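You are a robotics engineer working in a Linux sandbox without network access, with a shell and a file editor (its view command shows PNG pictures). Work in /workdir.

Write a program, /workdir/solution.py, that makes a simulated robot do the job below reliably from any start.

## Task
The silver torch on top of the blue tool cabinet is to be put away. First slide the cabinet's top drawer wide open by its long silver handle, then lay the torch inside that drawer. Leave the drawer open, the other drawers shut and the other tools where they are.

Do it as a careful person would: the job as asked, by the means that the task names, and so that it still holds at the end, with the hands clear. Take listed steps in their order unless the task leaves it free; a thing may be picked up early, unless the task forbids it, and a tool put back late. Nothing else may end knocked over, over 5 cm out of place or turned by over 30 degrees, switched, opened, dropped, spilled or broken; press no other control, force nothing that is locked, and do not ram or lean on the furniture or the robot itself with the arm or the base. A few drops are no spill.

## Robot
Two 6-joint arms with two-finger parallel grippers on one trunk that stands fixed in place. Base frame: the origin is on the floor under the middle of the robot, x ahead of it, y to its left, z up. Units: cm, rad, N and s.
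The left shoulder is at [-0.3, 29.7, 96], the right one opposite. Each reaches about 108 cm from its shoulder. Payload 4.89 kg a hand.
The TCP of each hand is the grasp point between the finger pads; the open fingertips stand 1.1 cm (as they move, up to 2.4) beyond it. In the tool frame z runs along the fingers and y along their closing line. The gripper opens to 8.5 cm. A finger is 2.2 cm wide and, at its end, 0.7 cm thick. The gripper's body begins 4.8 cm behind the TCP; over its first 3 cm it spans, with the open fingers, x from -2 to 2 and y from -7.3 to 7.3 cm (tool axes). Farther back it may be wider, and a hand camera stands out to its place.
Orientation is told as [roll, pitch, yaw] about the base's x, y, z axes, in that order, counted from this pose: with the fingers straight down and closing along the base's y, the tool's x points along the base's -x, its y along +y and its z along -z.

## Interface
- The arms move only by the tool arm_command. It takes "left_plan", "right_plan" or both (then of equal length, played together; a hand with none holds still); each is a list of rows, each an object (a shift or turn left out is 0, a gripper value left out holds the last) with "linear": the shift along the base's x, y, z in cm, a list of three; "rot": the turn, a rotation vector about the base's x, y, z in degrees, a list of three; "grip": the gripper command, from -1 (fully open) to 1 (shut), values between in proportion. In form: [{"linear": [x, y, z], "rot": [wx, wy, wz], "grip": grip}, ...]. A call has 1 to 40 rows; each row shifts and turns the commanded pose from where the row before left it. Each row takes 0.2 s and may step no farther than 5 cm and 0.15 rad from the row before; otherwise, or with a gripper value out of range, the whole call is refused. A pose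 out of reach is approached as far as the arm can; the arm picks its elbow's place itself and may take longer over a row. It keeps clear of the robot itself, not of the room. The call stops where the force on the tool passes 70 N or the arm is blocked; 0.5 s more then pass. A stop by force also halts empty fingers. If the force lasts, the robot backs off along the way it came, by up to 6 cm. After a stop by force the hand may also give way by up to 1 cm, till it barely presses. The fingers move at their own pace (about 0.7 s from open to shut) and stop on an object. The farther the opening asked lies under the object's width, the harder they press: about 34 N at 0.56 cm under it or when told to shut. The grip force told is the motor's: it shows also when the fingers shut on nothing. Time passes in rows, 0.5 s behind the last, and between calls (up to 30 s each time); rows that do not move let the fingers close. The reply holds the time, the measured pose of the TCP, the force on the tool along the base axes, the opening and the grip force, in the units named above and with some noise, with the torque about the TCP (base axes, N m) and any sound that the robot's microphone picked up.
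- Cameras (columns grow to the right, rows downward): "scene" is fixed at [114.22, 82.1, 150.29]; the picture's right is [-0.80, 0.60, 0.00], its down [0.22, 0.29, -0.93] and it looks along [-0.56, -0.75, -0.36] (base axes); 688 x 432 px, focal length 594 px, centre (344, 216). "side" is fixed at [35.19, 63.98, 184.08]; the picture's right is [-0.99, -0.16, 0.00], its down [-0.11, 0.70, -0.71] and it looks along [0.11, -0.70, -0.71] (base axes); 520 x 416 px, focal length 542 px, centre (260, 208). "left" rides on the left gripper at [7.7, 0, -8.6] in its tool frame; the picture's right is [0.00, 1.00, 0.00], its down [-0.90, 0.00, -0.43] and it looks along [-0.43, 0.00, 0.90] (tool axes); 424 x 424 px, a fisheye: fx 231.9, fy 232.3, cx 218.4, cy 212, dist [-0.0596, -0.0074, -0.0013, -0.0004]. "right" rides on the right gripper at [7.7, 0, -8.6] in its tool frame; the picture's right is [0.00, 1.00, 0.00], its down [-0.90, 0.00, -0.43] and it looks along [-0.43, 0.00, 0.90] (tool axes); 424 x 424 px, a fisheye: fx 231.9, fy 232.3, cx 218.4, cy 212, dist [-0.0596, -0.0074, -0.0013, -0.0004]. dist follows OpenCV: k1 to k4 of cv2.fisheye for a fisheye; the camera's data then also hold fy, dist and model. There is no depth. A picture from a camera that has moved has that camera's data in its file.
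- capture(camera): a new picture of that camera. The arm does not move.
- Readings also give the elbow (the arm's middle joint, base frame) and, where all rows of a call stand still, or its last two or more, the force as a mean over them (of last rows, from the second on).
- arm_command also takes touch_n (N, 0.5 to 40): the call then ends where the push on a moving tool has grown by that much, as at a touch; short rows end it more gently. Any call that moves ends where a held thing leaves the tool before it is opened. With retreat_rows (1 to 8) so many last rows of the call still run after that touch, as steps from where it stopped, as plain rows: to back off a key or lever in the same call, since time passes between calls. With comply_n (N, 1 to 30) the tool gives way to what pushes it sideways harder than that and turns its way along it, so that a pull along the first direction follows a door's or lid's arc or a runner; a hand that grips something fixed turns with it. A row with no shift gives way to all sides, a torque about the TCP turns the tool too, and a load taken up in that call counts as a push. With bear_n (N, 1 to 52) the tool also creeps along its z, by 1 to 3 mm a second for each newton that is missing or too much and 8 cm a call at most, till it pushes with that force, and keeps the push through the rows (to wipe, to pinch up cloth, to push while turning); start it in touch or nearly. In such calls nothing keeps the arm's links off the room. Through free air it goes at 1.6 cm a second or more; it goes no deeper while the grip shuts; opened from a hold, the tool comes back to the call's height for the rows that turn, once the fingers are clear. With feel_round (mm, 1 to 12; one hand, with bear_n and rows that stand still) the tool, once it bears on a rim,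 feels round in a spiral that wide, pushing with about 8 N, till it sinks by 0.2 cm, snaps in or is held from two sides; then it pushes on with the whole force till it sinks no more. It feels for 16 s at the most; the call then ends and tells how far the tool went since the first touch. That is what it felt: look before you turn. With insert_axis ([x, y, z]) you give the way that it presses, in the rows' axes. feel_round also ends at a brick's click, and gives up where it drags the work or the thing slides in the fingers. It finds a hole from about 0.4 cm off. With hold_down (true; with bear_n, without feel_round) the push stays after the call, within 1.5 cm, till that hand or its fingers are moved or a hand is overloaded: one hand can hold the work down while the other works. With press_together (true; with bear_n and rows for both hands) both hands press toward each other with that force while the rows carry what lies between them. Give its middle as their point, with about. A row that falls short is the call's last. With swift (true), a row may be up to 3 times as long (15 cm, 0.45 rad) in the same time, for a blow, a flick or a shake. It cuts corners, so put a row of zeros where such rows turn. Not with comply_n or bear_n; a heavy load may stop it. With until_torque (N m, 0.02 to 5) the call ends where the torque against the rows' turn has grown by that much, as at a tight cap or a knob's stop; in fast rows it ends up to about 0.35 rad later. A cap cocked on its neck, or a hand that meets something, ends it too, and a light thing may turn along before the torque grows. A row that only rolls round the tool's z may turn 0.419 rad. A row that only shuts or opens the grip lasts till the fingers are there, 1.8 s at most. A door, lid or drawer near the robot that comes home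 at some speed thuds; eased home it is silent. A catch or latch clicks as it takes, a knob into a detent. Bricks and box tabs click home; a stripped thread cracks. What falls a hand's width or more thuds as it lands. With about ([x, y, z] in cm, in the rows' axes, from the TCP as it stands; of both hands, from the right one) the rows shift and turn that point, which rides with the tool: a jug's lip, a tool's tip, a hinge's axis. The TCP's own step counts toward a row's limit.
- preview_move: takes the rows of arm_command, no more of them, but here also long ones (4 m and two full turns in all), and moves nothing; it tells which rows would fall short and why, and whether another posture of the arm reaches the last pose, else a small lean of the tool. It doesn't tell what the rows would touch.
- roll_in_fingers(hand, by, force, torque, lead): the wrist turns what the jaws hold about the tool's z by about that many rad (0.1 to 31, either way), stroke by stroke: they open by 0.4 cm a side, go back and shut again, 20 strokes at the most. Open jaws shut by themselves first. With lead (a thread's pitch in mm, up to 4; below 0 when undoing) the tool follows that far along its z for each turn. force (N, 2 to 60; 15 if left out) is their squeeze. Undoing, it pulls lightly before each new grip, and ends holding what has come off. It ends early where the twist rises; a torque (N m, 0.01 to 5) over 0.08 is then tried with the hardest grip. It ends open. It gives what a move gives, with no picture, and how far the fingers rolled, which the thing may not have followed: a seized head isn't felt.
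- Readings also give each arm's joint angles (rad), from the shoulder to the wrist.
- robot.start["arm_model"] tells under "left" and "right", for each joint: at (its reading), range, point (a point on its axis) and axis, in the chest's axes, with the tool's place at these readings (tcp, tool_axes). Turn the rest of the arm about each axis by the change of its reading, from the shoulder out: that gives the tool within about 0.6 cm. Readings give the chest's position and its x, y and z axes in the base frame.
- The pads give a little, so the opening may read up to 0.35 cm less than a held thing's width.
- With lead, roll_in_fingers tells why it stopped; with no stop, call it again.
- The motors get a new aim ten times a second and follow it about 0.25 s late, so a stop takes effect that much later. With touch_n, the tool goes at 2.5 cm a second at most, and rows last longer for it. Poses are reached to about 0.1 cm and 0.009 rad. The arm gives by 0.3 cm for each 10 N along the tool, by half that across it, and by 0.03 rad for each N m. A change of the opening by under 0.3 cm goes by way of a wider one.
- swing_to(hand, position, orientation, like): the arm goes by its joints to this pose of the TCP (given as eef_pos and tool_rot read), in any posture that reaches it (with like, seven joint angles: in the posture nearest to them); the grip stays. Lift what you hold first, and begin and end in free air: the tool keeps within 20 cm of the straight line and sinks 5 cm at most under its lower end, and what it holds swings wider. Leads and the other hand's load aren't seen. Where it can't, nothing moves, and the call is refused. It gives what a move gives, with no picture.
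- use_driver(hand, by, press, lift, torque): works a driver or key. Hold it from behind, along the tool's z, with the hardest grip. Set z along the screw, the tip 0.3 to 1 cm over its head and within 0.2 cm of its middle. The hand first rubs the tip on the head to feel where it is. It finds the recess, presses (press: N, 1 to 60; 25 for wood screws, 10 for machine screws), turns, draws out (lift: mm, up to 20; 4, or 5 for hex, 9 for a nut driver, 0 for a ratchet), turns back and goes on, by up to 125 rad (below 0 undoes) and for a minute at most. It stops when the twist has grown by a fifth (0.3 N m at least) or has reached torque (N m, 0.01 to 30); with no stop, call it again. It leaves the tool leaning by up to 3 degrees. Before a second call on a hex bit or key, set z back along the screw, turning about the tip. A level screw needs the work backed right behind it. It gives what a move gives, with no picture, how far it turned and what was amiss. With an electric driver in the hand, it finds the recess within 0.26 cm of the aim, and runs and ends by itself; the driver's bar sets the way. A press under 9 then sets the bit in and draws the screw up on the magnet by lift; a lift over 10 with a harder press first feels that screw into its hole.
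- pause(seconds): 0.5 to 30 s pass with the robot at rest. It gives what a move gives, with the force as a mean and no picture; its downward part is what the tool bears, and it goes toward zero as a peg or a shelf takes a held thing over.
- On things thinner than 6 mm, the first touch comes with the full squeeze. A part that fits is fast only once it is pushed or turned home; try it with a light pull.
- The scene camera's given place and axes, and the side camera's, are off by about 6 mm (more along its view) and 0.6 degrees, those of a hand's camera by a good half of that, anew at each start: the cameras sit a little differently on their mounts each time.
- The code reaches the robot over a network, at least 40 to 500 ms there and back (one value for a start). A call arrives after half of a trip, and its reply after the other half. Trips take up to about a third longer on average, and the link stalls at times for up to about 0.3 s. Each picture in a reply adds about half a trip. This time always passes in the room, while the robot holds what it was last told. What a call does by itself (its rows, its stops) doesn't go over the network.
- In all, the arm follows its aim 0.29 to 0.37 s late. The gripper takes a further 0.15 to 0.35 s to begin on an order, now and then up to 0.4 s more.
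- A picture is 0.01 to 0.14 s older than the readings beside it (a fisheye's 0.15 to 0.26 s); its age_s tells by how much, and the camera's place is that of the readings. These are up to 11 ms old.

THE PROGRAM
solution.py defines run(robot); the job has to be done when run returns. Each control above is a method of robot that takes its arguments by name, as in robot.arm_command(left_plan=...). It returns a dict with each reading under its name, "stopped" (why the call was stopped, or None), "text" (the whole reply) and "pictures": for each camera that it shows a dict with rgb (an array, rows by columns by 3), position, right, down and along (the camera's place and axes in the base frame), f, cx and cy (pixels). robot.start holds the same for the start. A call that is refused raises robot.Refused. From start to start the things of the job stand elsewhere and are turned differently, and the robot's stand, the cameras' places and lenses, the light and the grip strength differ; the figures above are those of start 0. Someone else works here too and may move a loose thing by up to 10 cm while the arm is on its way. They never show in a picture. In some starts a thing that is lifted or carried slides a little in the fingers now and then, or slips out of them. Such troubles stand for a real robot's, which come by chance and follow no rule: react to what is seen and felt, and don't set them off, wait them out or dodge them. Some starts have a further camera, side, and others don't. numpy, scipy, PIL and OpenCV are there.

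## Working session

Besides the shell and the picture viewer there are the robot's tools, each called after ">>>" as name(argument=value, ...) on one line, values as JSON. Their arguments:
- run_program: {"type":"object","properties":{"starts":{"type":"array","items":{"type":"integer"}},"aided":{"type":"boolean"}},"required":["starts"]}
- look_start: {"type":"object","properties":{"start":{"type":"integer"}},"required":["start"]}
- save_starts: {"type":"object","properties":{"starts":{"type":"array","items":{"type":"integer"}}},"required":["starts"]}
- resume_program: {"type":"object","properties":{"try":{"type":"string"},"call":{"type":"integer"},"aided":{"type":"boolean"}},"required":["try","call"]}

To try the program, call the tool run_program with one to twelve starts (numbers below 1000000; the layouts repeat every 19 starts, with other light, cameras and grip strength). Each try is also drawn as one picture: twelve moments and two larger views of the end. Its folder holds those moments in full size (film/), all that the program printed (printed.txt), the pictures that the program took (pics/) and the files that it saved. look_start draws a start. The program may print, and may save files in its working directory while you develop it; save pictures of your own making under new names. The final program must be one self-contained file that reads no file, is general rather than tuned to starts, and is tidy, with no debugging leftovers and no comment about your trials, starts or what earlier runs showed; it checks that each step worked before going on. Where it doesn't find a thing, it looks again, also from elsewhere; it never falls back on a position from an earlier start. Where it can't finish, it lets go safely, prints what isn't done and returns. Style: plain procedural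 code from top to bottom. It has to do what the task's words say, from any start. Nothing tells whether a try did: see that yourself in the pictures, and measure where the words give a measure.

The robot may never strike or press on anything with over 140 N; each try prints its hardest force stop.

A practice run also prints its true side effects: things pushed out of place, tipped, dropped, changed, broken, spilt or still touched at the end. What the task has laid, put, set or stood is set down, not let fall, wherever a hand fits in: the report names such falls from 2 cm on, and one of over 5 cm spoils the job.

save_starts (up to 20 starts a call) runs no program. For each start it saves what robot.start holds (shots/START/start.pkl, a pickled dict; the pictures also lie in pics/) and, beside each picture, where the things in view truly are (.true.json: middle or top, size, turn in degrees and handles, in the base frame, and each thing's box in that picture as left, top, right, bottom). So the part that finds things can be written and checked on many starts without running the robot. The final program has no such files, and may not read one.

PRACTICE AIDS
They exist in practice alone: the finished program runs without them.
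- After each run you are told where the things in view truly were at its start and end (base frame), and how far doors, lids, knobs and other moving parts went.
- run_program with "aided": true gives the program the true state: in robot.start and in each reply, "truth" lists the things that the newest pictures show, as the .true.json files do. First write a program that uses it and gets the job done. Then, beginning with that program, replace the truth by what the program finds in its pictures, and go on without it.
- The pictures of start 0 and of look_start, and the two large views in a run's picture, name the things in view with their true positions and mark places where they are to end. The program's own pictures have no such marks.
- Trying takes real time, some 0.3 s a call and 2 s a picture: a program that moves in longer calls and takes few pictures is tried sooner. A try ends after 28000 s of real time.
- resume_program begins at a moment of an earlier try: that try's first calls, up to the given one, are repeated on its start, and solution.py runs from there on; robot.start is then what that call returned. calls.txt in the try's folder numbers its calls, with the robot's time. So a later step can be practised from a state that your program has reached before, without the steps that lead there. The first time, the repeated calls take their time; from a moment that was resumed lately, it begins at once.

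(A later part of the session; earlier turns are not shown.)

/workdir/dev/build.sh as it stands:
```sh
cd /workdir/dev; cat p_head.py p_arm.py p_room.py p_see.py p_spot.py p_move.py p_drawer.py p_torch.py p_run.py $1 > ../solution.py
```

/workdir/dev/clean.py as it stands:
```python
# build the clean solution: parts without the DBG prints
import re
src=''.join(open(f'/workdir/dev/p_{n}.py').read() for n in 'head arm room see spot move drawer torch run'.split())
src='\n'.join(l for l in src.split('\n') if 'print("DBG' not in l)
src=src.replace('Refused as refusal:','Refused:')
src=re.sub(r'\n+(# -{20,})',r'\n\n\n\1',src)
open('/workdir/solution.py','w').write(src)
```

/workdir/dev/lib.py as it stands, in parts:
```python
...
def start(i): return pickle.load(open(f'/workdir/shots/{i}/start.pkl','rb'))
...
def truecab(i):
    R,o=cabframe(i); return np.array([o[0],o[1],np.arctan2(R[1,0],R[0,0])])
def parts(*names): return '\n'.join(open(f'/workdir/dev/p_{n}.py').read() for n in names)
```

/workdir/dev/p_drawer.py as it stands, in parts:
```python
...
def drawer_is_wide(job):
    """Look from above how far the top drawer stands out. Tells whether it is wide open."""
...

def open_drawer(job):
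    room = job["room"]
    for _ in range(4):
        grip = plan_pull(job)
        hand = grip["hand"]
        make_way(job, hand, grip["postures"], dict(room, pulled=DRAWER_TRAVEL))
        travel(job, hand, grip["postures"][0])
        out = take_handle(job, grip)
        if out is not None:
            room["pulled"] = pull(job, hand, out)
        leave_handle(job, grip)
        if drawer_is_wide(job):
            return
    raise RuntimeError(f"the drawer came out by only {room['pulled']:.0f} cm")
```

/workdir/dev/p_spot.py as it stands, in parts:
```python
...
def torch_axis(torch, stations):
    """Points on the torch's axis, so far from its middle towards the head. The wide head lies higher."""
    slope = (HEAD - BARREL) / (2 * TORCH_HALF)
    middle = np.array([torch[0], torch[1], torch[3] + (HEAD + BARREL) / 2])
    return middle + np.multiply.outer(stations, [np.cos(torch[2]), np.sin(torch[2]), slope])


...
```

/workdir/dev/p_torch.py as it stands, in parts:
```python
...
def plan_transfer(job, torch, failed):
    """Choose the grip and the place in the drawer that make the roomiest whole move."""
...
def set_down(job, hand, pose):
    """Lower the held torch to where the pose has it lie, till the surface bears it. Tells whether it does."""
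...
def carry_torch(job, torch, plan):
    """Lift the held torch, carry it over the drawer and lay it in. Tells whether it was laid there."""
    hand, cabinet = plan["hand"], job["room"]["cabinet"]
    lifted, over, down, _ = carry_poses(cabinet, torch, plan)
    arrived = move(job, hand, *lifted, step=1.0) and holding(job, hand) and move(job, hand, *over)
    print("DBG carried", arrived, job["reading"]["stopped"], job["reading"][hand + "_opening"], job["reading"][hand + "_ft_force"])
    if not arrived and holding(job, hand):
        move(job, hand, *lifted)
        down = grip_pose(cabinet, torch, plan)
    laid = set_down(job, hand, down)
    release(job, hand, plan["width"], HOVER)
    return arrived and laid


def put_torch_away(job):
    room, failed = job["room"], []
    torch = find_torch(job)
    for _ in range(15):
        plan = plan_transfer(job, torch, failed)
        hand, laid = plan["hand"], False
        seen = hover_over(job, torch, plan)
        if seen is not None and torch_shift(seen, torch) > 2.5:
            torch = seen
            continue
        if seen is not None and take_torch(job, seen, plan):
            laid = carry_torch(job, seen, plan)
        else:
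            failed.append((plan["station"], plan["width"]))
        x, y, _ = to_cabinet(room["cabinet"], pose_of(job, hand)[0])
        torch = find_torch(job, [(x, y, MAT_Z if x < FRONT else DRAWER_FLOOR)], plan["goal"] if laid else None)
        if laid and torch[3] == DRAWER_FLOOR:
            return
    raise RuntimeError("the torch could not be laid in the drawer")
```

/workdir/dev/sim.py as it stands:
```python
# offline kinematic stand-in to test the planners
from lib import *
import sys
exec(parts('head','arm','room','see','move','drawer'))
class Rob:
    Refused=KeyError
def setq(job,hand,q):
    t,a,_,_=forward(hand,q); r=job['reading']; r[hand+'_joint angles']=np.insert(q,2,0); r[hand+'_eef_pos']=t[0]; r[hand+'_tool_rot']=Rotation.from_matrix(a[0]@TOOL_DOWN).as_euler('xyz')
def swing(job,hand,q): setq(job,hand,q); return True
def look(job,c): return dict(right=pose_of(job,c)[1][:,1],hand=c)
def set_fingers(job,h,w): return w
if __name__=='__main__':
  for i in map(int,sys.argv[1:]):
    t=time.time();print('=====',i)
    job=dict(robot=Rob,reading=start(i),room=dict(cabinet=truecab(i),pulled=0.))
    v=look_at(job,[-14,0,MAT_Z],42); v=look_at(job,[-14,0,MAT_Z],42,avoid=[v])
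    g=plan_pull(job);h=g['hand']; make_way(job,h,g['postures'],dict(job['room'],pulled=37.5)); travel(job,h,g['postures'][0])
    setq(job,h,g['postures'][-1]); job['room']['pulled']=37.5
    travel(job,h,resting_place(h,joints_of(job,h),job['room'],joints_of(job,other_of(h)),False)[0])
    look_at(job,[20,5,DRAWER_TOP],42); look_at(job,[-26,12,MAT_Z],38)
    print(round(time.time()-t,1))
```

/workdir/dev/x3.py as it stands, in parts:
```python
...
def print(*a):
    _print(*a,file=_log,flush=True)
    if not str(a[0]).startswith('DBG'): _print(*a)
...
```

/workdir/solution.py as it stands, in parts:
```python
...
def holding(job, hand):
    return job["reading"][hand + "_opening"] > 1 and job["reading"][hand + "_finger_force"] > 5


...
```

View /workdir/dev/z.png

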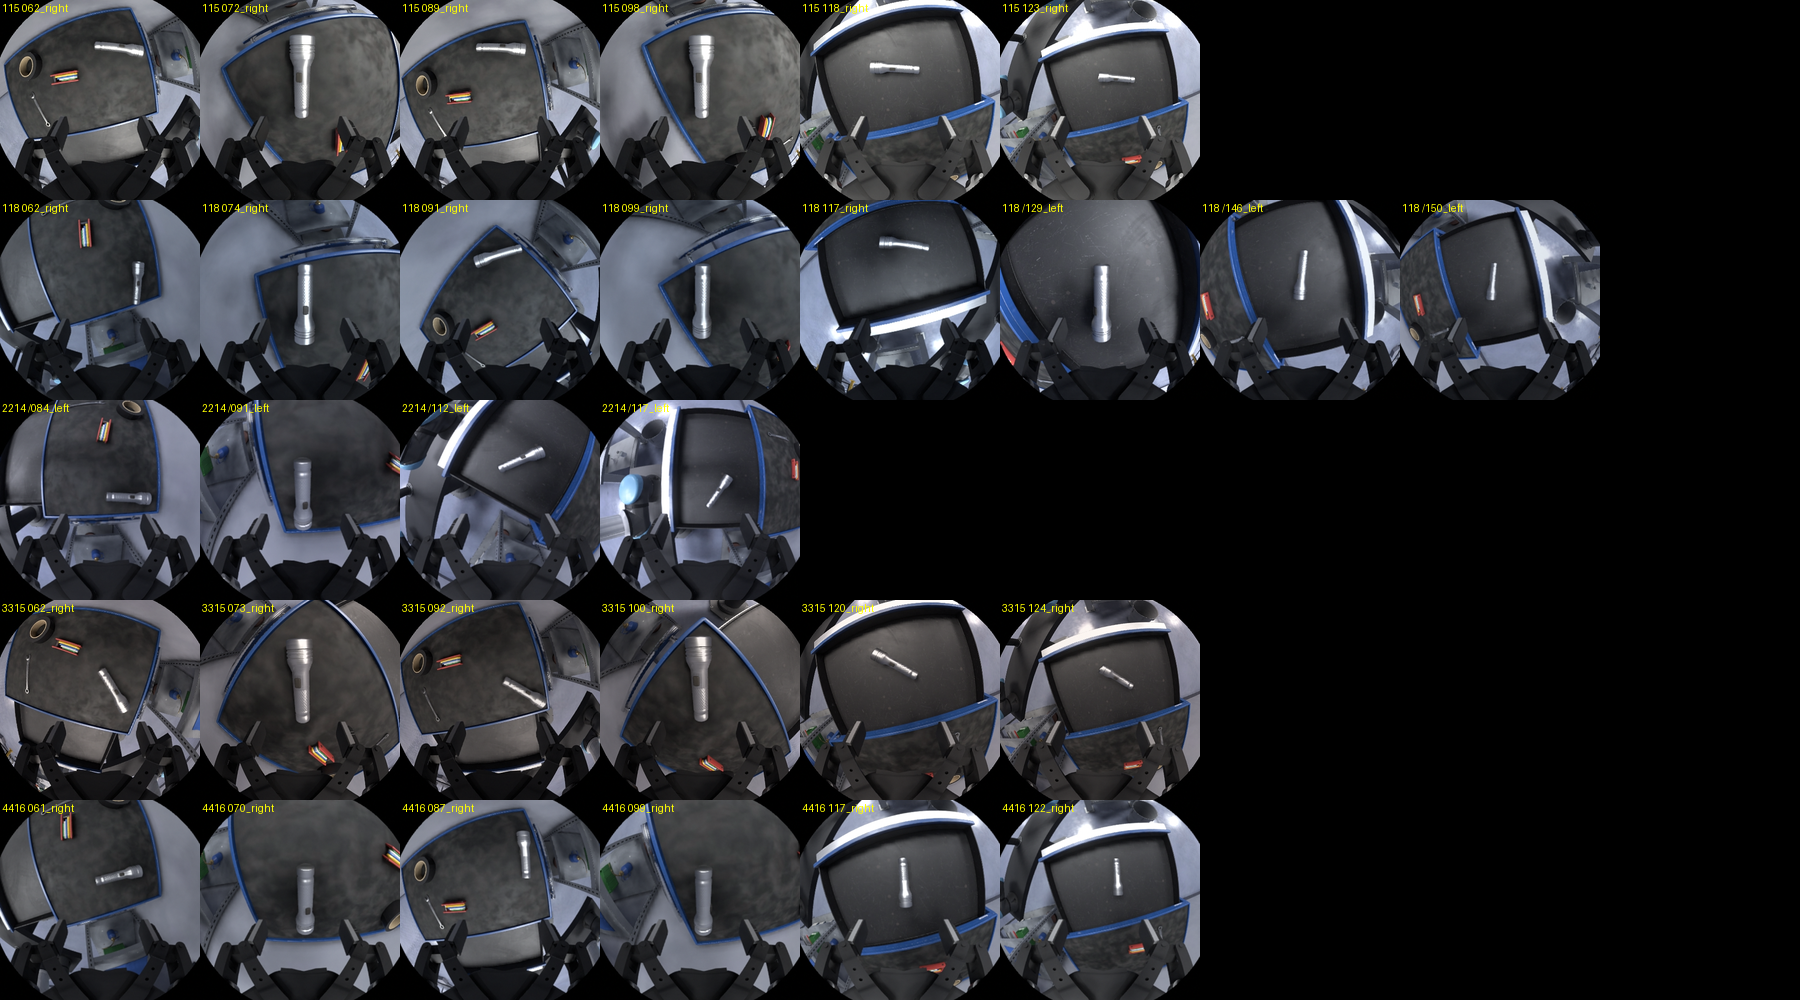

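View /workdir/runs/014_start118/film.png

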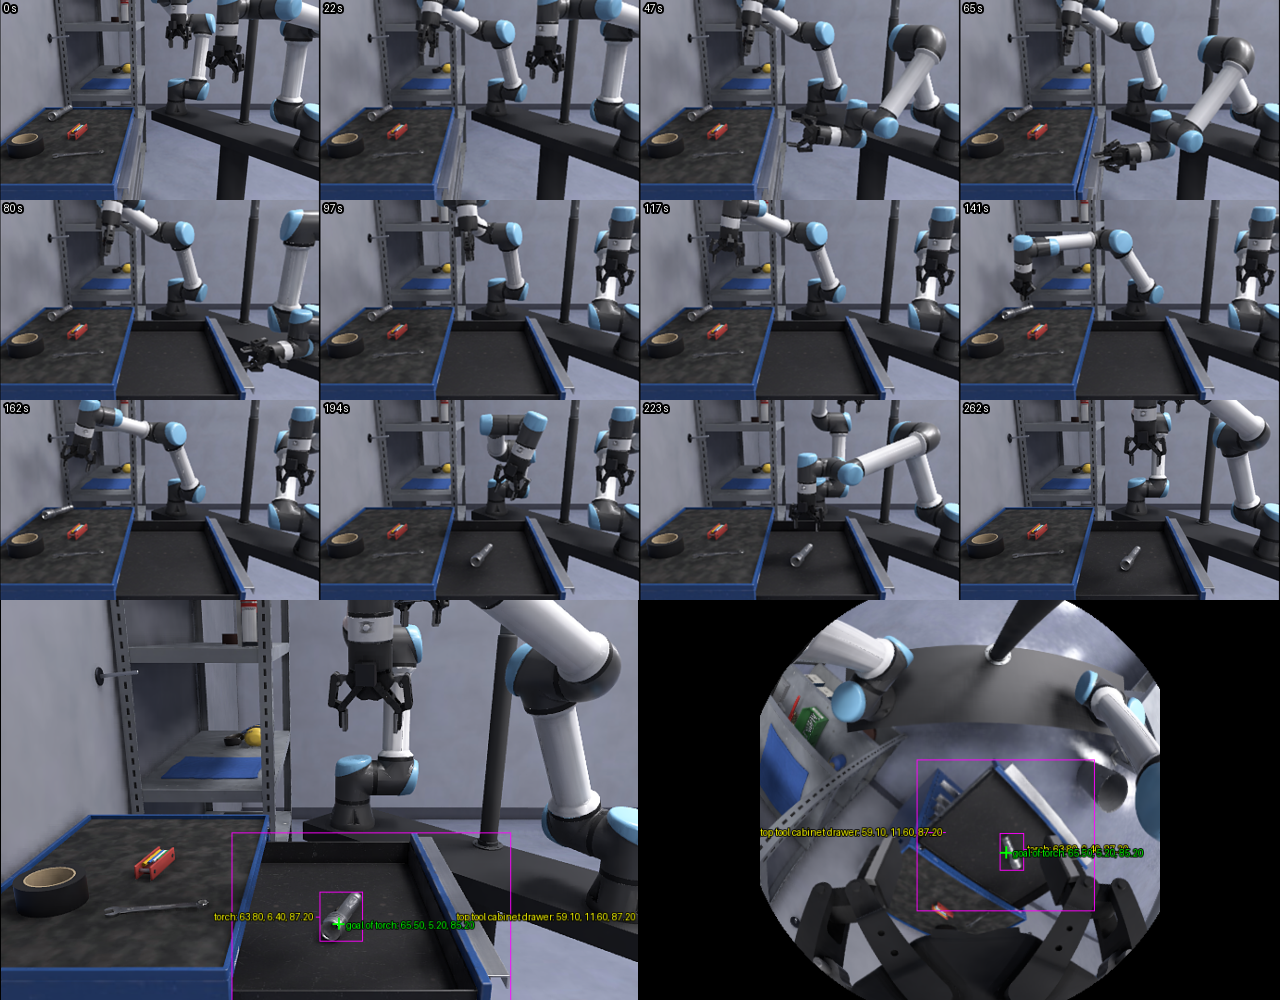

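```bash
cd /workdir/dev; cat > sim6.py <<'EOF'
import sim
from sim import *
exec(parts('spot','torch'),sim.__dict__)
import io,contextlib
rng=np.random.default_rng(int(sys.argv[1]))
for i in map(int,sys.argv[3:]):
    cab=truecab(i);job=dict(reading=start(i),room=dict(cabinet=cab,pulled=37.5));out=[];n=0;t=time.time()
    while n<int(sys.argv[2]):
        tt=np.array([rng.uniform(-3,26),rng.uniform(-8,24),rng.uniform(0,6.28),85.2])
        e=sim.torch_axis(tt,[-8.35,8.35])
        if np.abs(e[:,1]).max()>28 or e[:,0].min()<-7 or e[:,0].max()>31: continue
        n+=1
        try:
            with contextlib.redirect_stdout(io.StringIO()): p=sim.plan_transfer(job,tt,[])
            out.append('s' if p['skew'] else '.')
        except RuntimeError: out.append(f'[{tt[0]:.0f},{tt[1]:.0f},{np.degrees(tt[2]):.0f}]')
    print(i,''.join(out),round((time.time()-t)/n,1),flush=True)
EOF
export OMP_NUM_THREADS=1; (python3 sim6.py 1 25 0 11 12 > a.txt &  python3 sim6.py 2 25 5 10 17 > b.txt; wait); cat a.txt b.txt; grep -n "" ../runs/011_start100/calls.txt | sed -n 56,72p
```

```text
0 ........[-1,13,307]................ 3.1
11 ....[-1,0,275]....[0,-1,102]............... 2.7
12 ..........[-2,-2,243].s.[-2,-2,69]...[0,4,34]...... 2.2
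5 .[-0,11,262]............s....[0,-7,300]..... 2.8
10 [12,-8,53]..[25,-6,75]........[3,0,168][21,-4,348].........[3,-6,298]. 3.0
17 ..................ss..[-2,2,280].[-2,9,93] 2.4
56:56 122.0 s swing_to
57:57 123.5 s swing_to
58:58 124.5 s swing_to
59:59 125.5 s swing_to
60:60 126.4 s arm_command
61:61 127.4 s pause
62:62 127.5 s capture
63:63 130.8 s arm_command
64:64 131.9 s arm_command
65:65 136.0 s arm_command
66:66 138.1 s arm_command
67:67 139.9 s arm_command
68:68 145.2 s arm_command
69:69 147.3 s arm_command
70:70 149.9 s arm_command
71:71 151.4 s swing_to
72:72 152.5 s swing_to
```

```bash
cd /workdir/dev; python3 - <<'EOF'
def sub(f,a,b):
    s=open(f).read(); assert s.count(a)==1,(f,a,s.count(a)); open(f,'w').write(s.replace(a,b))
sub('p_drawer.py','''        if drawer_is_wide(job):
            return
''','''        if drawer_is_wide(job):
            return
        print("The drawer is not wide open yet.")
''')
sub('p_drawer.py','''def open_drawer(job):
''','''def open_drawer(job):
    """Pull the top drawer by its handle until it is seen to be wide open."""
''')
sub('p_torch.py','''def put_torch_away(job):
''','''def put_torch_away(job):
    """Take the torch from wherever it lies, until it has been laid in the drawer and is seen there."""
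''')
sub('p_torch.py','''            failed.append((plan["station"], plan["width"]))
''','''            print("The hand did not get the torch where it lay.")
            failed.append((plan["station"], plan["width"]))
''')
sub('p_torch.py','''    laid = set_down(job, hand, down)
''','''    laid = set_down(job, hand, down)
    if not (arrived and laid):
        print("The torch was held up on its way." if holding(job, hand) else "The torch slipped out of the fingers.")
''')
EOF
python3 clean.py; awk 'length>120{print FILENAME": "FNR": "length}' ../solution.py; grep -n "DBG\|print\|open(" ../solution.py; python3 - <<'EOF'
import ast,re
src=open('/workdir/solution.py').read();t=ast.parse(src)
names=[n.name for n in t.body if isinstance(n,ast.FunctionDef)]
for n in t.body:
    if isinstance(n,ast.Assign):
        names+=[x.id for x in ast.walk(n.targets[0]) if isinstance(x,ast.Name)]
    if isinstance(n,(ast.Import,ast.ImportFrom)): names+=[a.asname or a.name for a in n.names]
print('unused',[n for n in names if len(re.findall(r'\b'+n+r'\b',src))<2])
for f in t.body:
    if isinstance(f,ast.FunctionDef):
        st={x.id for x in ast.walk(f) if isinstance(x,ast.Name) and isinstance(x.ctx,ast.Store)}|{a.arg for a in f.args.args}
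        ld={x.id for x in ast.walk(f) if isinstance(x,ast.Name) and isinstance(x.ctx,ast.Load)}
        if st-ld-{'_'}: print(f.name,st-ld)
EOF
grep -n "#" ../solution.py | cut -c1-150; cp ../solution.py final_a.py
```

```text
836:        print("The drawer is not wide open yet.")
995:        print("The torch was held up on its way." if holding(job, hand) else "The torch slipped out of the fingers.")
1014:            print("The hand did not get the torch where it lay.")
1047:        print("Done: the torch lies in the open top drawer.")
1049:        print(f"Not done: {undone} ({trouble}).")
unused []
11:# ---------------------------------------------------------------- arm model
12:# The left arm is the mirror image of the right one. Joint vectors hold the six moving joints.
19:JOINT_LOW = np.array([-2.967, -1.658, 0.035, -1.152, -2.967, -3.054]) + 0.12      # with a margin to the stops
23:CAMERA_SIGHT = 0.15     # angle between the fingers and the middle of the camera's free view
24:# Balls (x, y, z, radius in the tool frame) that cover the hand, its camera and its open fingers.
116:# ---------------------------------------------------------------- cabinet and room
117:# Cabinet frame: origin on the floor under the middle of the shut handle's lip, x out of the front, z up.
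118:# A cabinet's place is (x, y, turn) of that frame; a room is a dict with "cabinet" and "pulled" (cm).
158:        [[BACK, HALF_WIDTH, 85], [FRONT - 3, HALF_WIDTH + 7, 92]],     # push bar
159:        [[-FAR, -FAR, 0], [BACK - 1, FAR, FAR]],                       # wall behind
160:        [[-FAR, 50, 120], [-36, FAR, 140]],                            # peg in the wall
161:        [[-FAR, 63.5, 0], [FRONT, FAR, FAR]],                          # shelves beside it
162:        [[105, -FAR, 0], [FAR, 12, 140]]], float)                      # far side of the aisle
192:# ---------------------------------------------------------------- cameras
254:# ---------------------------------------------------------------- finding the cabinet
257:# How strongly a blue, a dark and a light pixel speak for each kind of surface.
355:# ---------------------------------------------------------------- finding the torch
356:# A torch's place is (x, y, turn, floor) in the cabinet frame: its middle, the way its head points,
357:# and the height of the surface under it.
492:# ---------------------------------------------------------------- planning moves
580:# ---------------------------------------------------------------- moving
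581:# A job is a dict with the robot, its latest reading and the room as far as it is known.
701:# ---------------------------------------------------------------- the drawer
749:        if abs(along + 4 * np.sin(slant)) > 24:     # the fingertips stay on the rail, away from the lock
840:# ---------------------------------------------------------------- putting the torch away
852:            with suppress(RuntimeError):    # a spot may be out of the arms' reach
871:    tip = np.sqrt(5.7 ** 2 - (half - 0.6) ** 2) - 3.27      # the fingertips swing on an arc
1023:# ---------------------------------------------------------------- the job
```

>>> run_program(starts=[200,201,202,203,204,205,206,207,208,209,210,211])

```text
start 200: the program ran to its end; ended at 193 s after 86 calls; force stops 0; side effects: none; picture: runs/015_start200/film.png
truly, at the start (base frame, cm): top tool cabinet drawer middle [71.1, 55.0, 87.2], slid to 0.0 (shut 0.0, open 37.5); torch middle [89.2, 28.0, 98.2], turned -4.0 degrees; penetrating oil can middle [65.3, -19.2, 145.3], turned -76.0 degrees
truly, at the end (base frame, cm): top tool cabinet drawer middle [33.6, 55.0, 87.2], slid to 37.5 (shut 0.0, open 37.5); torch middle [40.4, 40.0, 87.4], turned 57.0 degrees; top tool cabinet drawer inside top [42.6, 55.0, 85.2], turned -90.0 degrees
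truly, parts that move: top tool cabinet drawer slides from 0 (shut) to 375 (open) mm: 0 at the start, 0 to 375 on the way, 375 at the end; second tool cabinet drawer slides from 0 (shut) to 375 (open) mm: 0 at the start, 0 to 0 on the way, 0 at the end; third tool cabinet drawer slides from 0 (shut) to 375 (open) mm: 0 at the start, 0 to 0 on the way, 0 at the end; fourth tool cabinet drawer slides from 0 (shut) to 375 (open) mm: 0 at the start, 0 to 0 on the way, 0 at the end
Done: the torch lies in the open top drawer.

start 201: the program ran to its end; ended at 193 s after 83 calls; force stops 0; side effects: none; picture: runs/015_start201/film.png
truly, at the start (base frame, cm): top tool cabinet drawer middle [78.6, -14.9, 87.2], slid to 0.0 (shut 0.0, open 37.5); torch middle [80.4, -45.0, 98.2], turned -114.0 degrees; hex key set middle [85.1, -24.2, 97.4], turned 35.0 degrees
truly, at the end (base frame, cm): top tool cabinet drawer middle [52.1, 11.6, 87.2], slid to 37.5 (shut 0.0, open 37.5); torch middle [56.8, 7.2, 87.4], turned -115.0 degrees; top tool cabinet drawer inside top [58.4, 5.3, 85.2], turned -135.0 degrees
truly, parts that move: top tool cabinet drawer slides from 0 (shut) to 375 (open) mm: 0 at the start, 0 to 375 on the way, 375 at the end; second tool cabinet drawer slides from 0 (shut) to 375 (open) mm: 0 at the start, 0 to 0 on the way, 0 at the end; third tool cabinet drawer slides from 0 (shut) to 375 (open) mm: 0 at the start, 0 to 0 on the way, 0 at the end; fourth tool cabinet drawer slides from 0 (shut) to 375 (open) mm: 0 at the start, 0 to 0 on the way, 0 at the end
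Done: the torch lies in the open top drawer.

start 202: the program ran to its end; ended at 204 s after 89 calls; force stops 0; side effects: none; picture: runs/015_start202/film.png
truly, at the start (base frame, cm): top tool cabinet drawer middle [55.0, -71.1, 87.2], slid to 0.0 (shut 0.0, open 37.5); torch middle [33.8, -72.8, 98.2], turned -140.0 degrees; penetrating oil can middle [-19.2, -65.3, 145.3], turned -166.0 degrees
truly, at the end (base frame, cm): top tool cabinet drawer middle [55.0, -33.6, 87.2], slid to 37.5 (shut 0.0, open 37.5); torch middle [55.3, -40.0, 87.4], turned -141.0 degrees; top tool cabinet drawer inside top [55.0, -42.6, 85.2], turned 180.0 degrees
truly, parts that move: top tool cabinet drawer slides from 0 (shut) to 375 (open) mm: 0 at the start, 0 to 375 on the way, 375 at the end; second tool cabinet drawer slides from 0 (shut) to 375 (open) mm: 0 at the start, 0 to 0 on the way, 0 at the end; third tool cabinet drawer slides from 0 (shut) to 375 (open) mm: 0 at the start, 0 to 0 on the way, 0 at the end; fourth tool cabinet drawer slides from 0 (shut) to 375 (open) mm: 0 at the start, 0 to 0 on the way, 0 at the end
The hand did not get the torch where it lay.
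Done: the torch lies in the open top drawer.

start 203: the program ran to its end; ended at 244 s after 117 calls; force stops 0; side effects: none; picture: runs/015_start203/film.png
truly, at the start (base frame, cm): top tool cabinet drawer middle [85.7, -14.9, 87.2], slid to 0.0 (shut 0.0, open 37.5); torch middle [82.7, -36.5, 98.2], turned 155.0 degrees; penetrating oil can middle [29.1, -63.3, 145.3], turned -121.0 degrees
truly, at the end (base frame, cm): top tool cabinet drawer middle [59.1, 11.6, 87.2], slid to 37.49 (shut 0.0, open 37.5); torch middle [64.0, 7.3, 87.4], turned 162.0 degrees; top tool cabinet drawer inside top [65.5, 5.3, 85.2], turned -135.0 degrees
truly, parts that move: top tool cabinet drawer slides from 0 (shut) to 375 (open) mm: 0 at the start, 0 to 375 on the way, 374.9 at the end; second tool cabinet drawer slides from 0 (shut) to 375 (open) mm: 0 at the start, 0 to 0 on the way, 0 at the end; third tool cabinet drawer slides from 0 (shut) to 375 (open) mm: 0 at the start, 0 to 0 on the way, 0 at the end; fourth tool cabinet drawer slides from 0 (shut) to 375 (open) mm: 0 at the start, 0 to 0 on the way, 0 at the end
The hand did not get the torch where it lay.
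The torch slipped out of the fingers.
Done: the torch lies in the open top drawer.

start 204: the program ran to its end; ended at 214 s after 101 calls; force stops 0; side effects: none; picture: runs/015_start204/film.png
truly, at the start (base frame, cm): top tool cabinet drawer middle [76.1, 55.0, 87.2], slid to 0.0 (shut 0.0, open 37.5); torch middle [81.5, 32.1, 98.2], turned -139.0 degrees; hex key set middle [78.0, 59.1, 97.4], turned 80.0 degrees
truly, at the end (base frame, cm): top tool cabinet drawer middle [38.6, 55.0, 87.2], slid to 37.5 (shut 0.0, open 37.5); torch middle [45.0, 46.6, 87.4], turned -142.0 degrees; top tool cabinet drawer inside top [47.6, 55.0, 85.2], turned -90.0 degrees
truly, parts that move: top tool cabinet drawer slides from 0 (shut) to 375 (open) mm: 0 at the start, 0 to 375 on the way, 375 at the end; second tool cabinet drawer slides from 0 (shut) to 375 (open) mm: 0 at the start, 0 to 0 on the way, 0 at the end; third tool cabinet drawer slides from 0 (shut) to 375 (open) mm: 0 at the start, 0 to 0 on the way, 0 at the end; fourth tool cabinet drawer slides from 0 (shut) to 375 (open) mm: 0 at the start, 0 to 0 on the way, 0 at the end
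Done: the torch lies in the open top drawer.

start 205: the program ran to its end; ended at 905 s after 497 calls; force stops 0; side effects: none; picture: runs/015_start205/film.png
truly, at the start (base frame, cm): top tool cabinet drawer middle [78.6, -14.9, 87.2], slid to 0.0 (shut 0.0, open 37.5); torch middle [74.5, -48.1, 98.2], turned 99.0 degrees; hex key set middle [84.6, -23.8, 97.4], turned 35.0 degrees
truly, at the end (base frame, cm): top tool cabinet drawer middle [52.1, 11.6, 87.2], slid to 37.5 (shut 0.0, open 37.5); torch middle [57.4, -6.7, 86.8], turned 162.0 degrees; top tool cabinet drawer inside top [58.4, 5.2, 85.2], turned -135.0 degrees; hex key set middle [84.6, -23.8, 97.4], turned 35.0 degrees; spanner middle [90.5, -5.7, 96.4], turned -35.0 degrees; penetrating oil can middle [22.0, -63.3, 145.3], turned -121.0 degrees
truly, parts that move: top tool cabinet drawer slides from 0 (shut) to 375 (open) mm: 0 at the start, 0 to 375 on the way, 375 at the end; second tool cabinet drawer slides from 0 (shut) to 375 (open) mm: 0 at the start, 0 to 0 on the way, 0 at the end; third tool cabinet drawer slides from 0 (shut) to 375 (open) mm: 0 at the start, 0 to 0 on the way, 0 at the end; fourth tool cabinet drawer slides from 0 (shut) to 375 (open) mm: 0 at the start, 0 to 0 on the way, 0 at the end
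The torch slipped out of the fingers.
The hand did not get the torch where it lay.
The hand did not get the torch where it lay.
The hand did not get the torch where it lay.
The hand did not get the torch where it lay.
The hand did not get the torch where it lay.
The hand did not get the torch where it lay.
The hand did not get the torch where it lay.
The hand did not get the torch where it lay.
The hand did not get the torch where it lay.
The hand did not get the torch where it lay.
The hand did not get the torch where it lay.
The hand did not get the torch where it lay.
The hand did not get the torch where it lay.
The hand did not get the torch where it lay.
Not done: the torch is not laid in the drawer (the torch could not be laid in the drawer).

start 206: the program ran to its end; ended at 202 s after 92 calls; force stops 0; side effects: none; picture: runs/015_start206/film.png
truly, at the start (base frame, cm): top tool cabinet drawer middle [85.7, -14.9, 87.2], slid to 0.0 (shut 0.0, open 37.5); torch middle [83.7, -40.6, 98.2], turned 64.0 degrees; hex key set middle [78.8, -24.4, 97.4], turned 35.0 degrees
truly, at the end (base frame, cm): top tool cabinet drawer middle [59.1, 11.6, 87.2], slid to 37.5 (shut 0.0, open 37.5); torch middle [63.8, 6.7, 87.2], turned 105.0 degrees; top tool cabinet drawer inside top [65.5, 5.3, 85.2], turned -135.0 degrees
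truly, parts that move: top tool cabinet drawer slides from 0 (shut) to 375 (open) mm: 0 at the start, 0 to 375 on the way, 375 at the end; second tool cabinet drawer slides from 0 (shut) to 375 (open) mm: 0 at the start, 0 to 0 on the way, 0 at the end; third tool cabinet drawer slides from 0 (shut) to 375 (open) mm: 0 at the start, 0 to 0 on the way, 0 at the end; fourth tool cabinet drawer slides from 0 (shut) to 375 (open) mm: 0 at the start, 0 to 0 on the way, 0 at the end
The hand did not get the torch where it lay.
Done: the torch lies in the open top drawer.

start 207: the program ran to its end; ended at 169 s after 73 calls; force stops 0; side effects: none; picture: runs/015_start207/film.png
truly, at the start (base frame, cm): top tool cabinet drawer middle [75.0, 26.1, 87.2], slid to 0.0 (shut 0.0, open 37.5); torch middle [95.1, 44.9, 98.2], turned -85.0 degrees; spanner middle [60.0, 28.0, 96.4], turned 100.0 degrees; duct tape middle [63.0, 47.0, 98.4], turned 90.0 degrees; hex key set middle [77.0, 33.7, 97.4], turned 170.0 degrees
truly, at the end (base frame, cm): top tool cabinet drawer middle [75.0, -11.4, 87.2], slid to 37.5 (shut 0.0, open 37.5); torch middle [74.6, -5.1, 87.4], turned -86.0 degrees; top tool cabinet drawer inside top [75.0, -2.4, 85.2], turned 0.0 degrees
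truly, parts that move: top tool cabinet drawer slides from 0 (shut) to 375 (open) mm: 0 at the start, 0 to 375 on the way, 375 at the end; second tool cabinet drawer slides from 0 (shut) to 375 (open) mm: 0 at the start, 0 to 0 on the way, 0 at the end; third tool cabinet drawer slides from 0 (shut) to 375 (open) mm: 0 at the start, 0 to 0 on the way, 0 at the end; fourth tool cabinet drawer slides from 0 (shut) to 375 (open) mm: 0 at the start, 0 to 0 on the way, 0 at the end
Done: the torch lies in the open top drawer.

start 208: the program ran to its end; ended at 195 s after 87 calls; force stops 0; side effects: none; picture: runs/015_start208/film.png
truly, at the start (base frame, cm): top tool cabinet drawer middle [76.1, 50.0, 87.2], slid to 0.0 (shut 0.0, open 37.5); torch middle [92.0, 35.1, 98.2], turned 148.0 degrees; spanner middle [78.0, 65.0, 96.4], turned 10.0 degrees
truly, at the end (base frame, cm): top tool cabinet drawer middle [38.6, 50.0, 87.2], slid to 37.5 (shut 0.0, open 37.5); torch middle [45.1, 41.9, 87.4], turned 179.0 degrees; top tool cabinet drawer inside top [47.6, 50.0, 85.2], turned -90.0 degrees
truly, parts that move: top tool cabinet drawer slides from 0 (shut) to 375 (open) mm: 0 at the start, 0 to 375 on the way, 375 at the end; second tool cabinet drawer slides from 0 (shut) to 375 (open) mm: 0 at the start, 0 to 0 on the way, 0 at the end; third tool cabinet drawer slides from 0 (shut) to 375 (open) mm: 0 at the start, 0 to 0 on the way, 0 at the end; fourth tool cabinet drawer slides from 0 (shut) to 375 (open) mm: 0 at the start, 0 to 0 on the way, 0 at the end
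Done: the torch lies in the open top drawer.

start 209: the program ran to its end; ended at 371 s after 170 calls; force stops 0; side effects: torch was let fall 5 cm into its place; picture: runs/015_start209/film.png
truly, at the start (base frame, cm): top tool cabinet drawer middle [82.1, -18.5, 87.2], slid to 0.0 (shut 0.0, open 37.5); torch middle [71.1, -32.6, 98.2], turned -23.0 degrees
truly, at the end (base frame, cm): top tool cabinet drawer middle [55.6, 8.0, 87.2], slid to 37.5 (shut 0.0, open 37.5); torch middle [67.5, -16.8, 98.2], turned -20.0 degrees; top tool cabinet drawer inside top [61.9, 1.7, 85.2], turned -135.0 degrees; hex key set middle [92.9, -32.1, 97.4], turned 35.0 degrees; duct tape middle [105.4, -24.7, 98.4], turned -45.0 degrees; spanner middle [94.0, -9.2, 96.4], turned -35.0 degrees; second tool cabinet drawer middle [82.1, -18.5, 77.9], slid to 0.0 (shut 0.0, open 37.5)
truly, parts that move: top tool cabinet drawer slides from 0 (shut) to 375 (open) mm: 0 at the start, 0 to 375 on the way, 375 at the end; second tool cabinet drawer slides from 0 (shut) to 375 (open) mm: 0 at the start, 0 to 0 on the way, 0 at the end; third tool cabinet drawer slides from 0 (shut) to 375 (open) mm: 0 at the start, 0 to 0 on the way, 0 at the end; fourth tool cabinet drawer slides from 0 (shut) to 375 (open) mm: 0 at the start, 0 to 0 on the way, 0 at the end
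The torch slipped out of the fingers.
The hand did not get the torch where it lay.
Not done: the torch is not laid in the drawer (the torch is not to be seen on the cabinet or in the drawer).

start 210: the program ran to its end; ended at 174 s after 74 calls; force stops 0; side effects: none; picture: runs/015_start210/film.png
truly, at the start (base frame, cm): top tool cabinet drawer middle [82.1, -18.4, 87.2], slid to 0.0 (shut 0.0, open 37.5); torch middle [76.6, -45.6, 98.2], turned -157.0 degrees
truly, at the end (base frame, cm): top tool cabinet drawer middle [55.6, 8.1, 87.2], slid to 37.5 (shut 0.0, open 37.5); torch middle [60.3, 3.5, 87.4], turned -156.0 degrees; top tool cabinet drawer inside top [61.9, 1.7, 85.2], turned -135.0 degrees
truly, parts that move: top tool cabinet drawer slides from 0 (shut) to 375 (open) mm: 0 at the start, 0 to 375 on the way, 375 at the end; second tool cabinet drawer slides from 0 (shut) to 375 (open) mm: 0 at the start, 0 to 0 on the way, 0 at the end; third tool cabinet drawer slides from 0 (shut) to 375 (open) mm: 0 at the start, 0 to 0 on the way, 0 at the end; fourth tool cabinet drawer slides from 0 (shut) to 375 (open) mm: 0 at the start, 0 to 0 on the way, 0 at the end
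Done: the torch lies in the open top drawer.

start 211: the program ran to its end; ended at 215 s after 100 calls; force stops 0; side effects: none; picture: runs/015_start211/film.png
truly, at the start (base frame, cm): top tool cabinet drawer middle [85.7, -14.9, 87.2], slid to 0.0 (shut 0.0, open 37.5); torch middle [90.2, -45.2, 98.2], turned -88.0 degrees
truly, at the end (base frame, cm): top tool cabinet drawer middle [59.1, 11.6, 87.2], slid to 37.5 (shut 0.0, open 37.5); torch middle [64.3, 7.7, 87.4], turned -86.0 degrees; top tool cabinet drawer inside top [65.5, 5.3, 85.2], turned -135.0 degrees; hex key set middle [81.3, -13.4, 97.4], turned 35.0 degrees
truly, parts that move: top tool cabinet drawer slides from 0 (shut) to 375 (open) mm: 0 at the start, 0 to 375 on the way, 375 at the end; second tool cabinet drawer slides from 0 (shut) to 375 (open) mm: 0 at the start, 0 to 0 on the way, 0 at the end; third tool cabinet drawer slides from 0 (shut) to 375 (open) mm: 0 at the start, 0 to 0 on the way, 0 at the end; fourth tool cabinet drawer slides from 0 (shut) to 375 (open) mm: 0 at the start, 0 to 0 on the way, 0 at the end
The hand did not get the torch where it lay.
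Done: the torch lies in the open top drawer.
```

View /workdir/runs/015_start205/film.png

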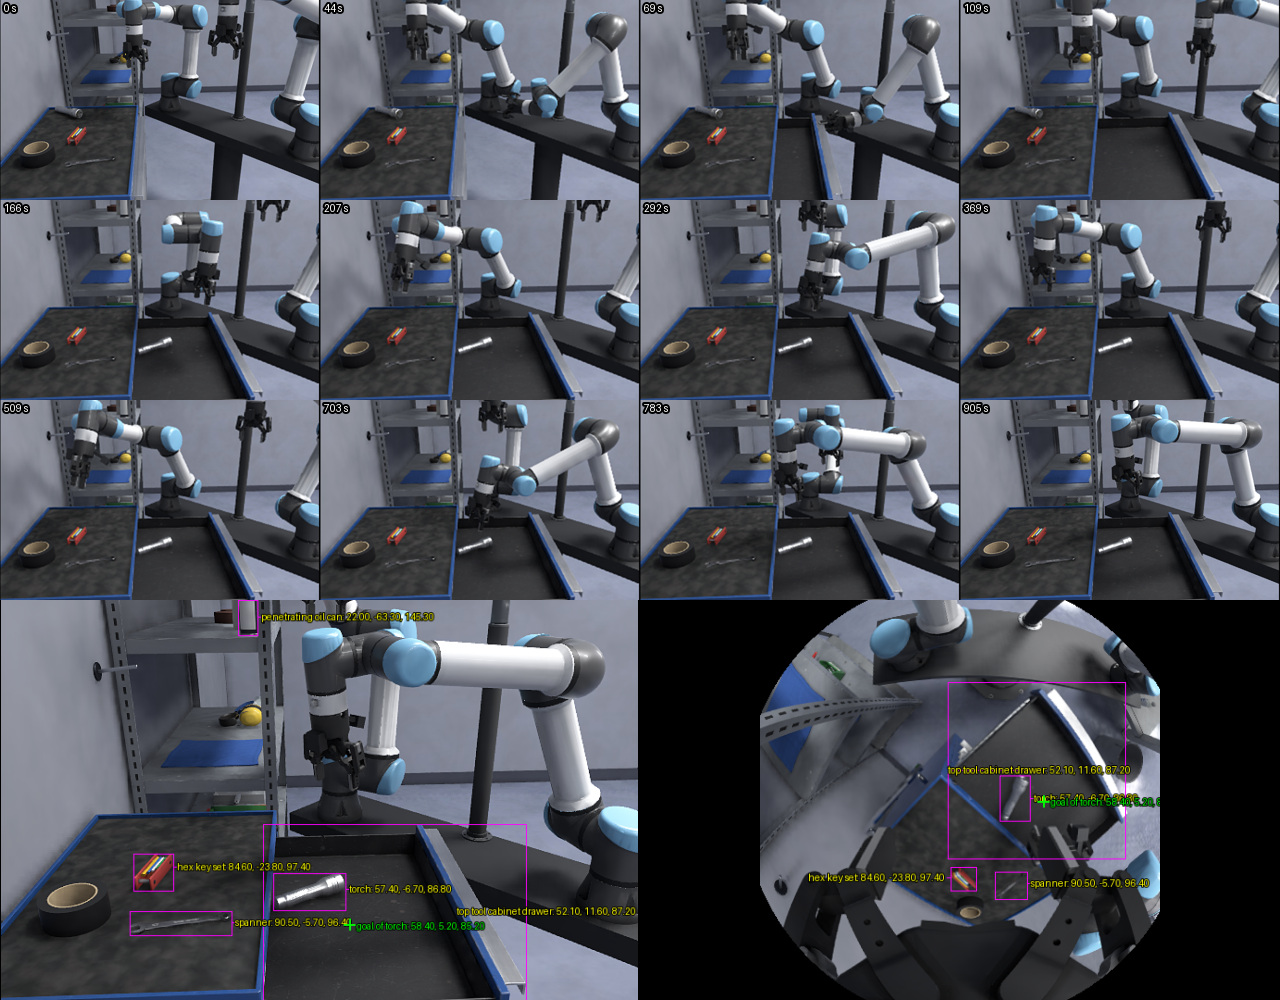

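View /workdir/runs/015_start209/film.png

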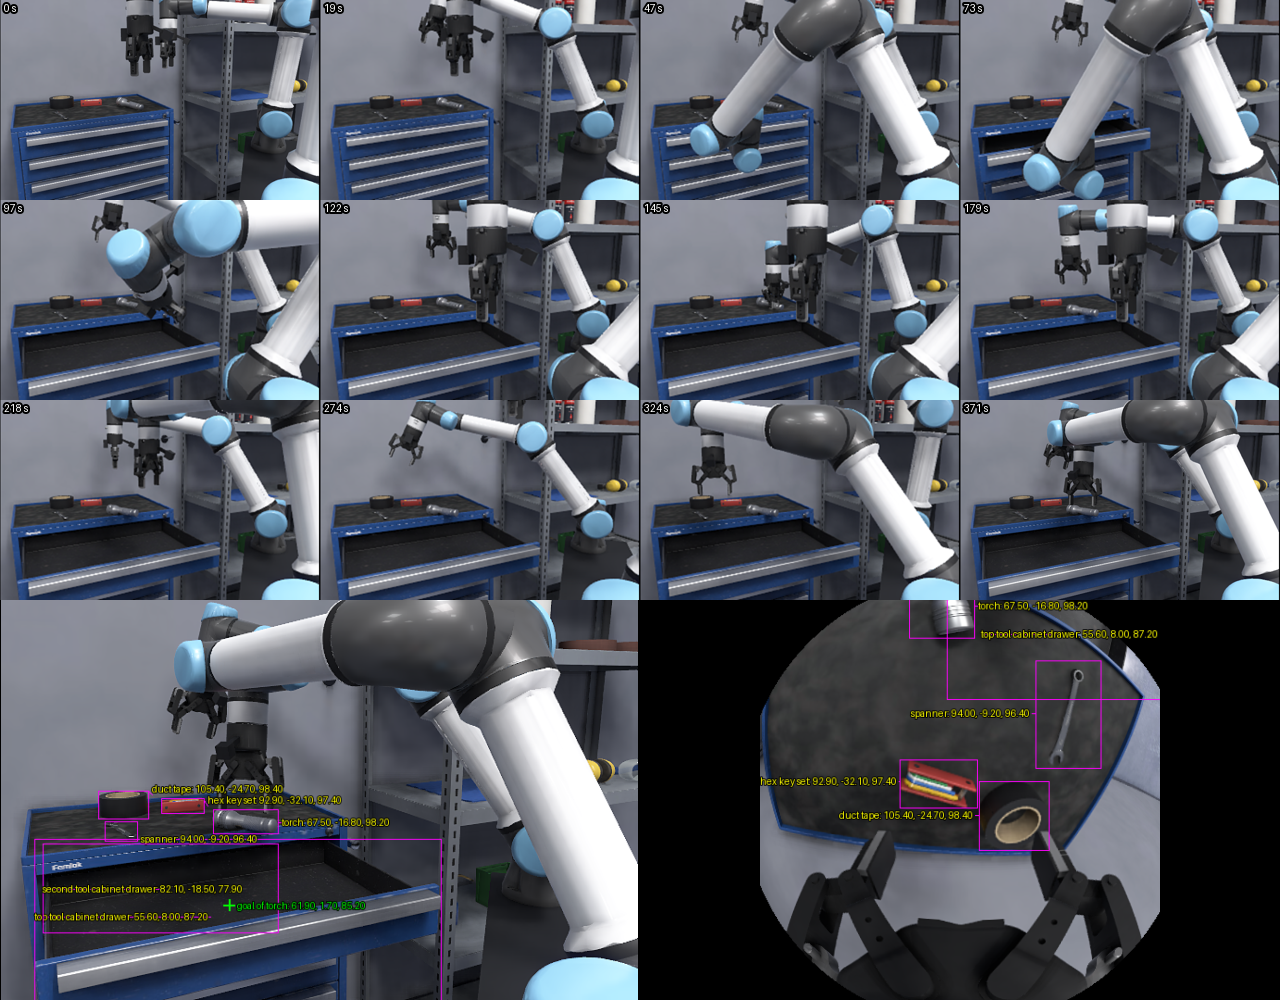

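```bash
cd /workdir/runs; for s in 204 205 209; do echo "$s: $(awk '{printf "%s", substr($4,1,1)}' 015_start$s/calls.txt)"; done; cat > /workdir/dev/m14.py <<'EOF'
from PIL import Image, ImageDraw
import glob,sys
d=sys.argv[1];a,b=int(sys.argv[2]),int(sys.argv[3]);N=int(sys.argv[4]) if len(sys.argv)>4 else 424
fs=[f for f in sorted(glob.glob(f'/workdir/runs/{d}/pics/*.png')) if '/000_' not in f][a:b]
C=1700//N
im=Image.new('RGB',(N*C,N*((len(fs)+C-1)//C)))
for k,f in enumerate(fs):
    t=Image.open(f).resize((N,N),Image.LANCZOS);ImageDraw.Draw(t).text((2,2),f.split('/')[-1],fill='yellow');im.paste(t,(N*(k%C),N*(k//C)))
im.save('/workdir/dev/z.png')
EOF
python3 /workdir/dev/m14.py 015_start209 3 15
```

```text
204: sssspcssspcsssssssssssaaaaaaaaaaaaaassssssssssssssssssssssssspcssssspcssssapcaaaaaaaaaasssssssapcsspc
205: ssssspcsssspcsssssssaaaaaaaaaaaaaasssssssssspcssssspcssssapcaaaaaaaassssapcssspcssspcsssspcsssspcssssssspcssssssssapcsssapcssssspcssssssapcsssssspcssssssapcsssssspcssssssssapcssspcssspcssspcsssspcsssspcssssssspcsssssssspcsssapcssssspcssssssssapcssspcssspcssspcsssspcsssspcssssssspcsssssssspcsssapcssssspcssssssssapcssspcssspcssspcsssspcsssspcssssssspcsssssssspcsssapcssssspcssssssapcsssssssspcsssssapcssssspcssssssssapcsssssssspcsssssapcsssspcssssapcsspcsssspcsspcssssssspcsssspcssssssspcssssssspc
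209: ssspcsssssspcssssssaaaaaaaaaaaaaasssssssspcsspcsssssapcaaaaaaaassapcsssspcssspcssspcsssapcsssspcssssspcssspcssspcsssspcssssssspcsspcssssssspcsspcssspcsssspcssspcsspcssspc
```

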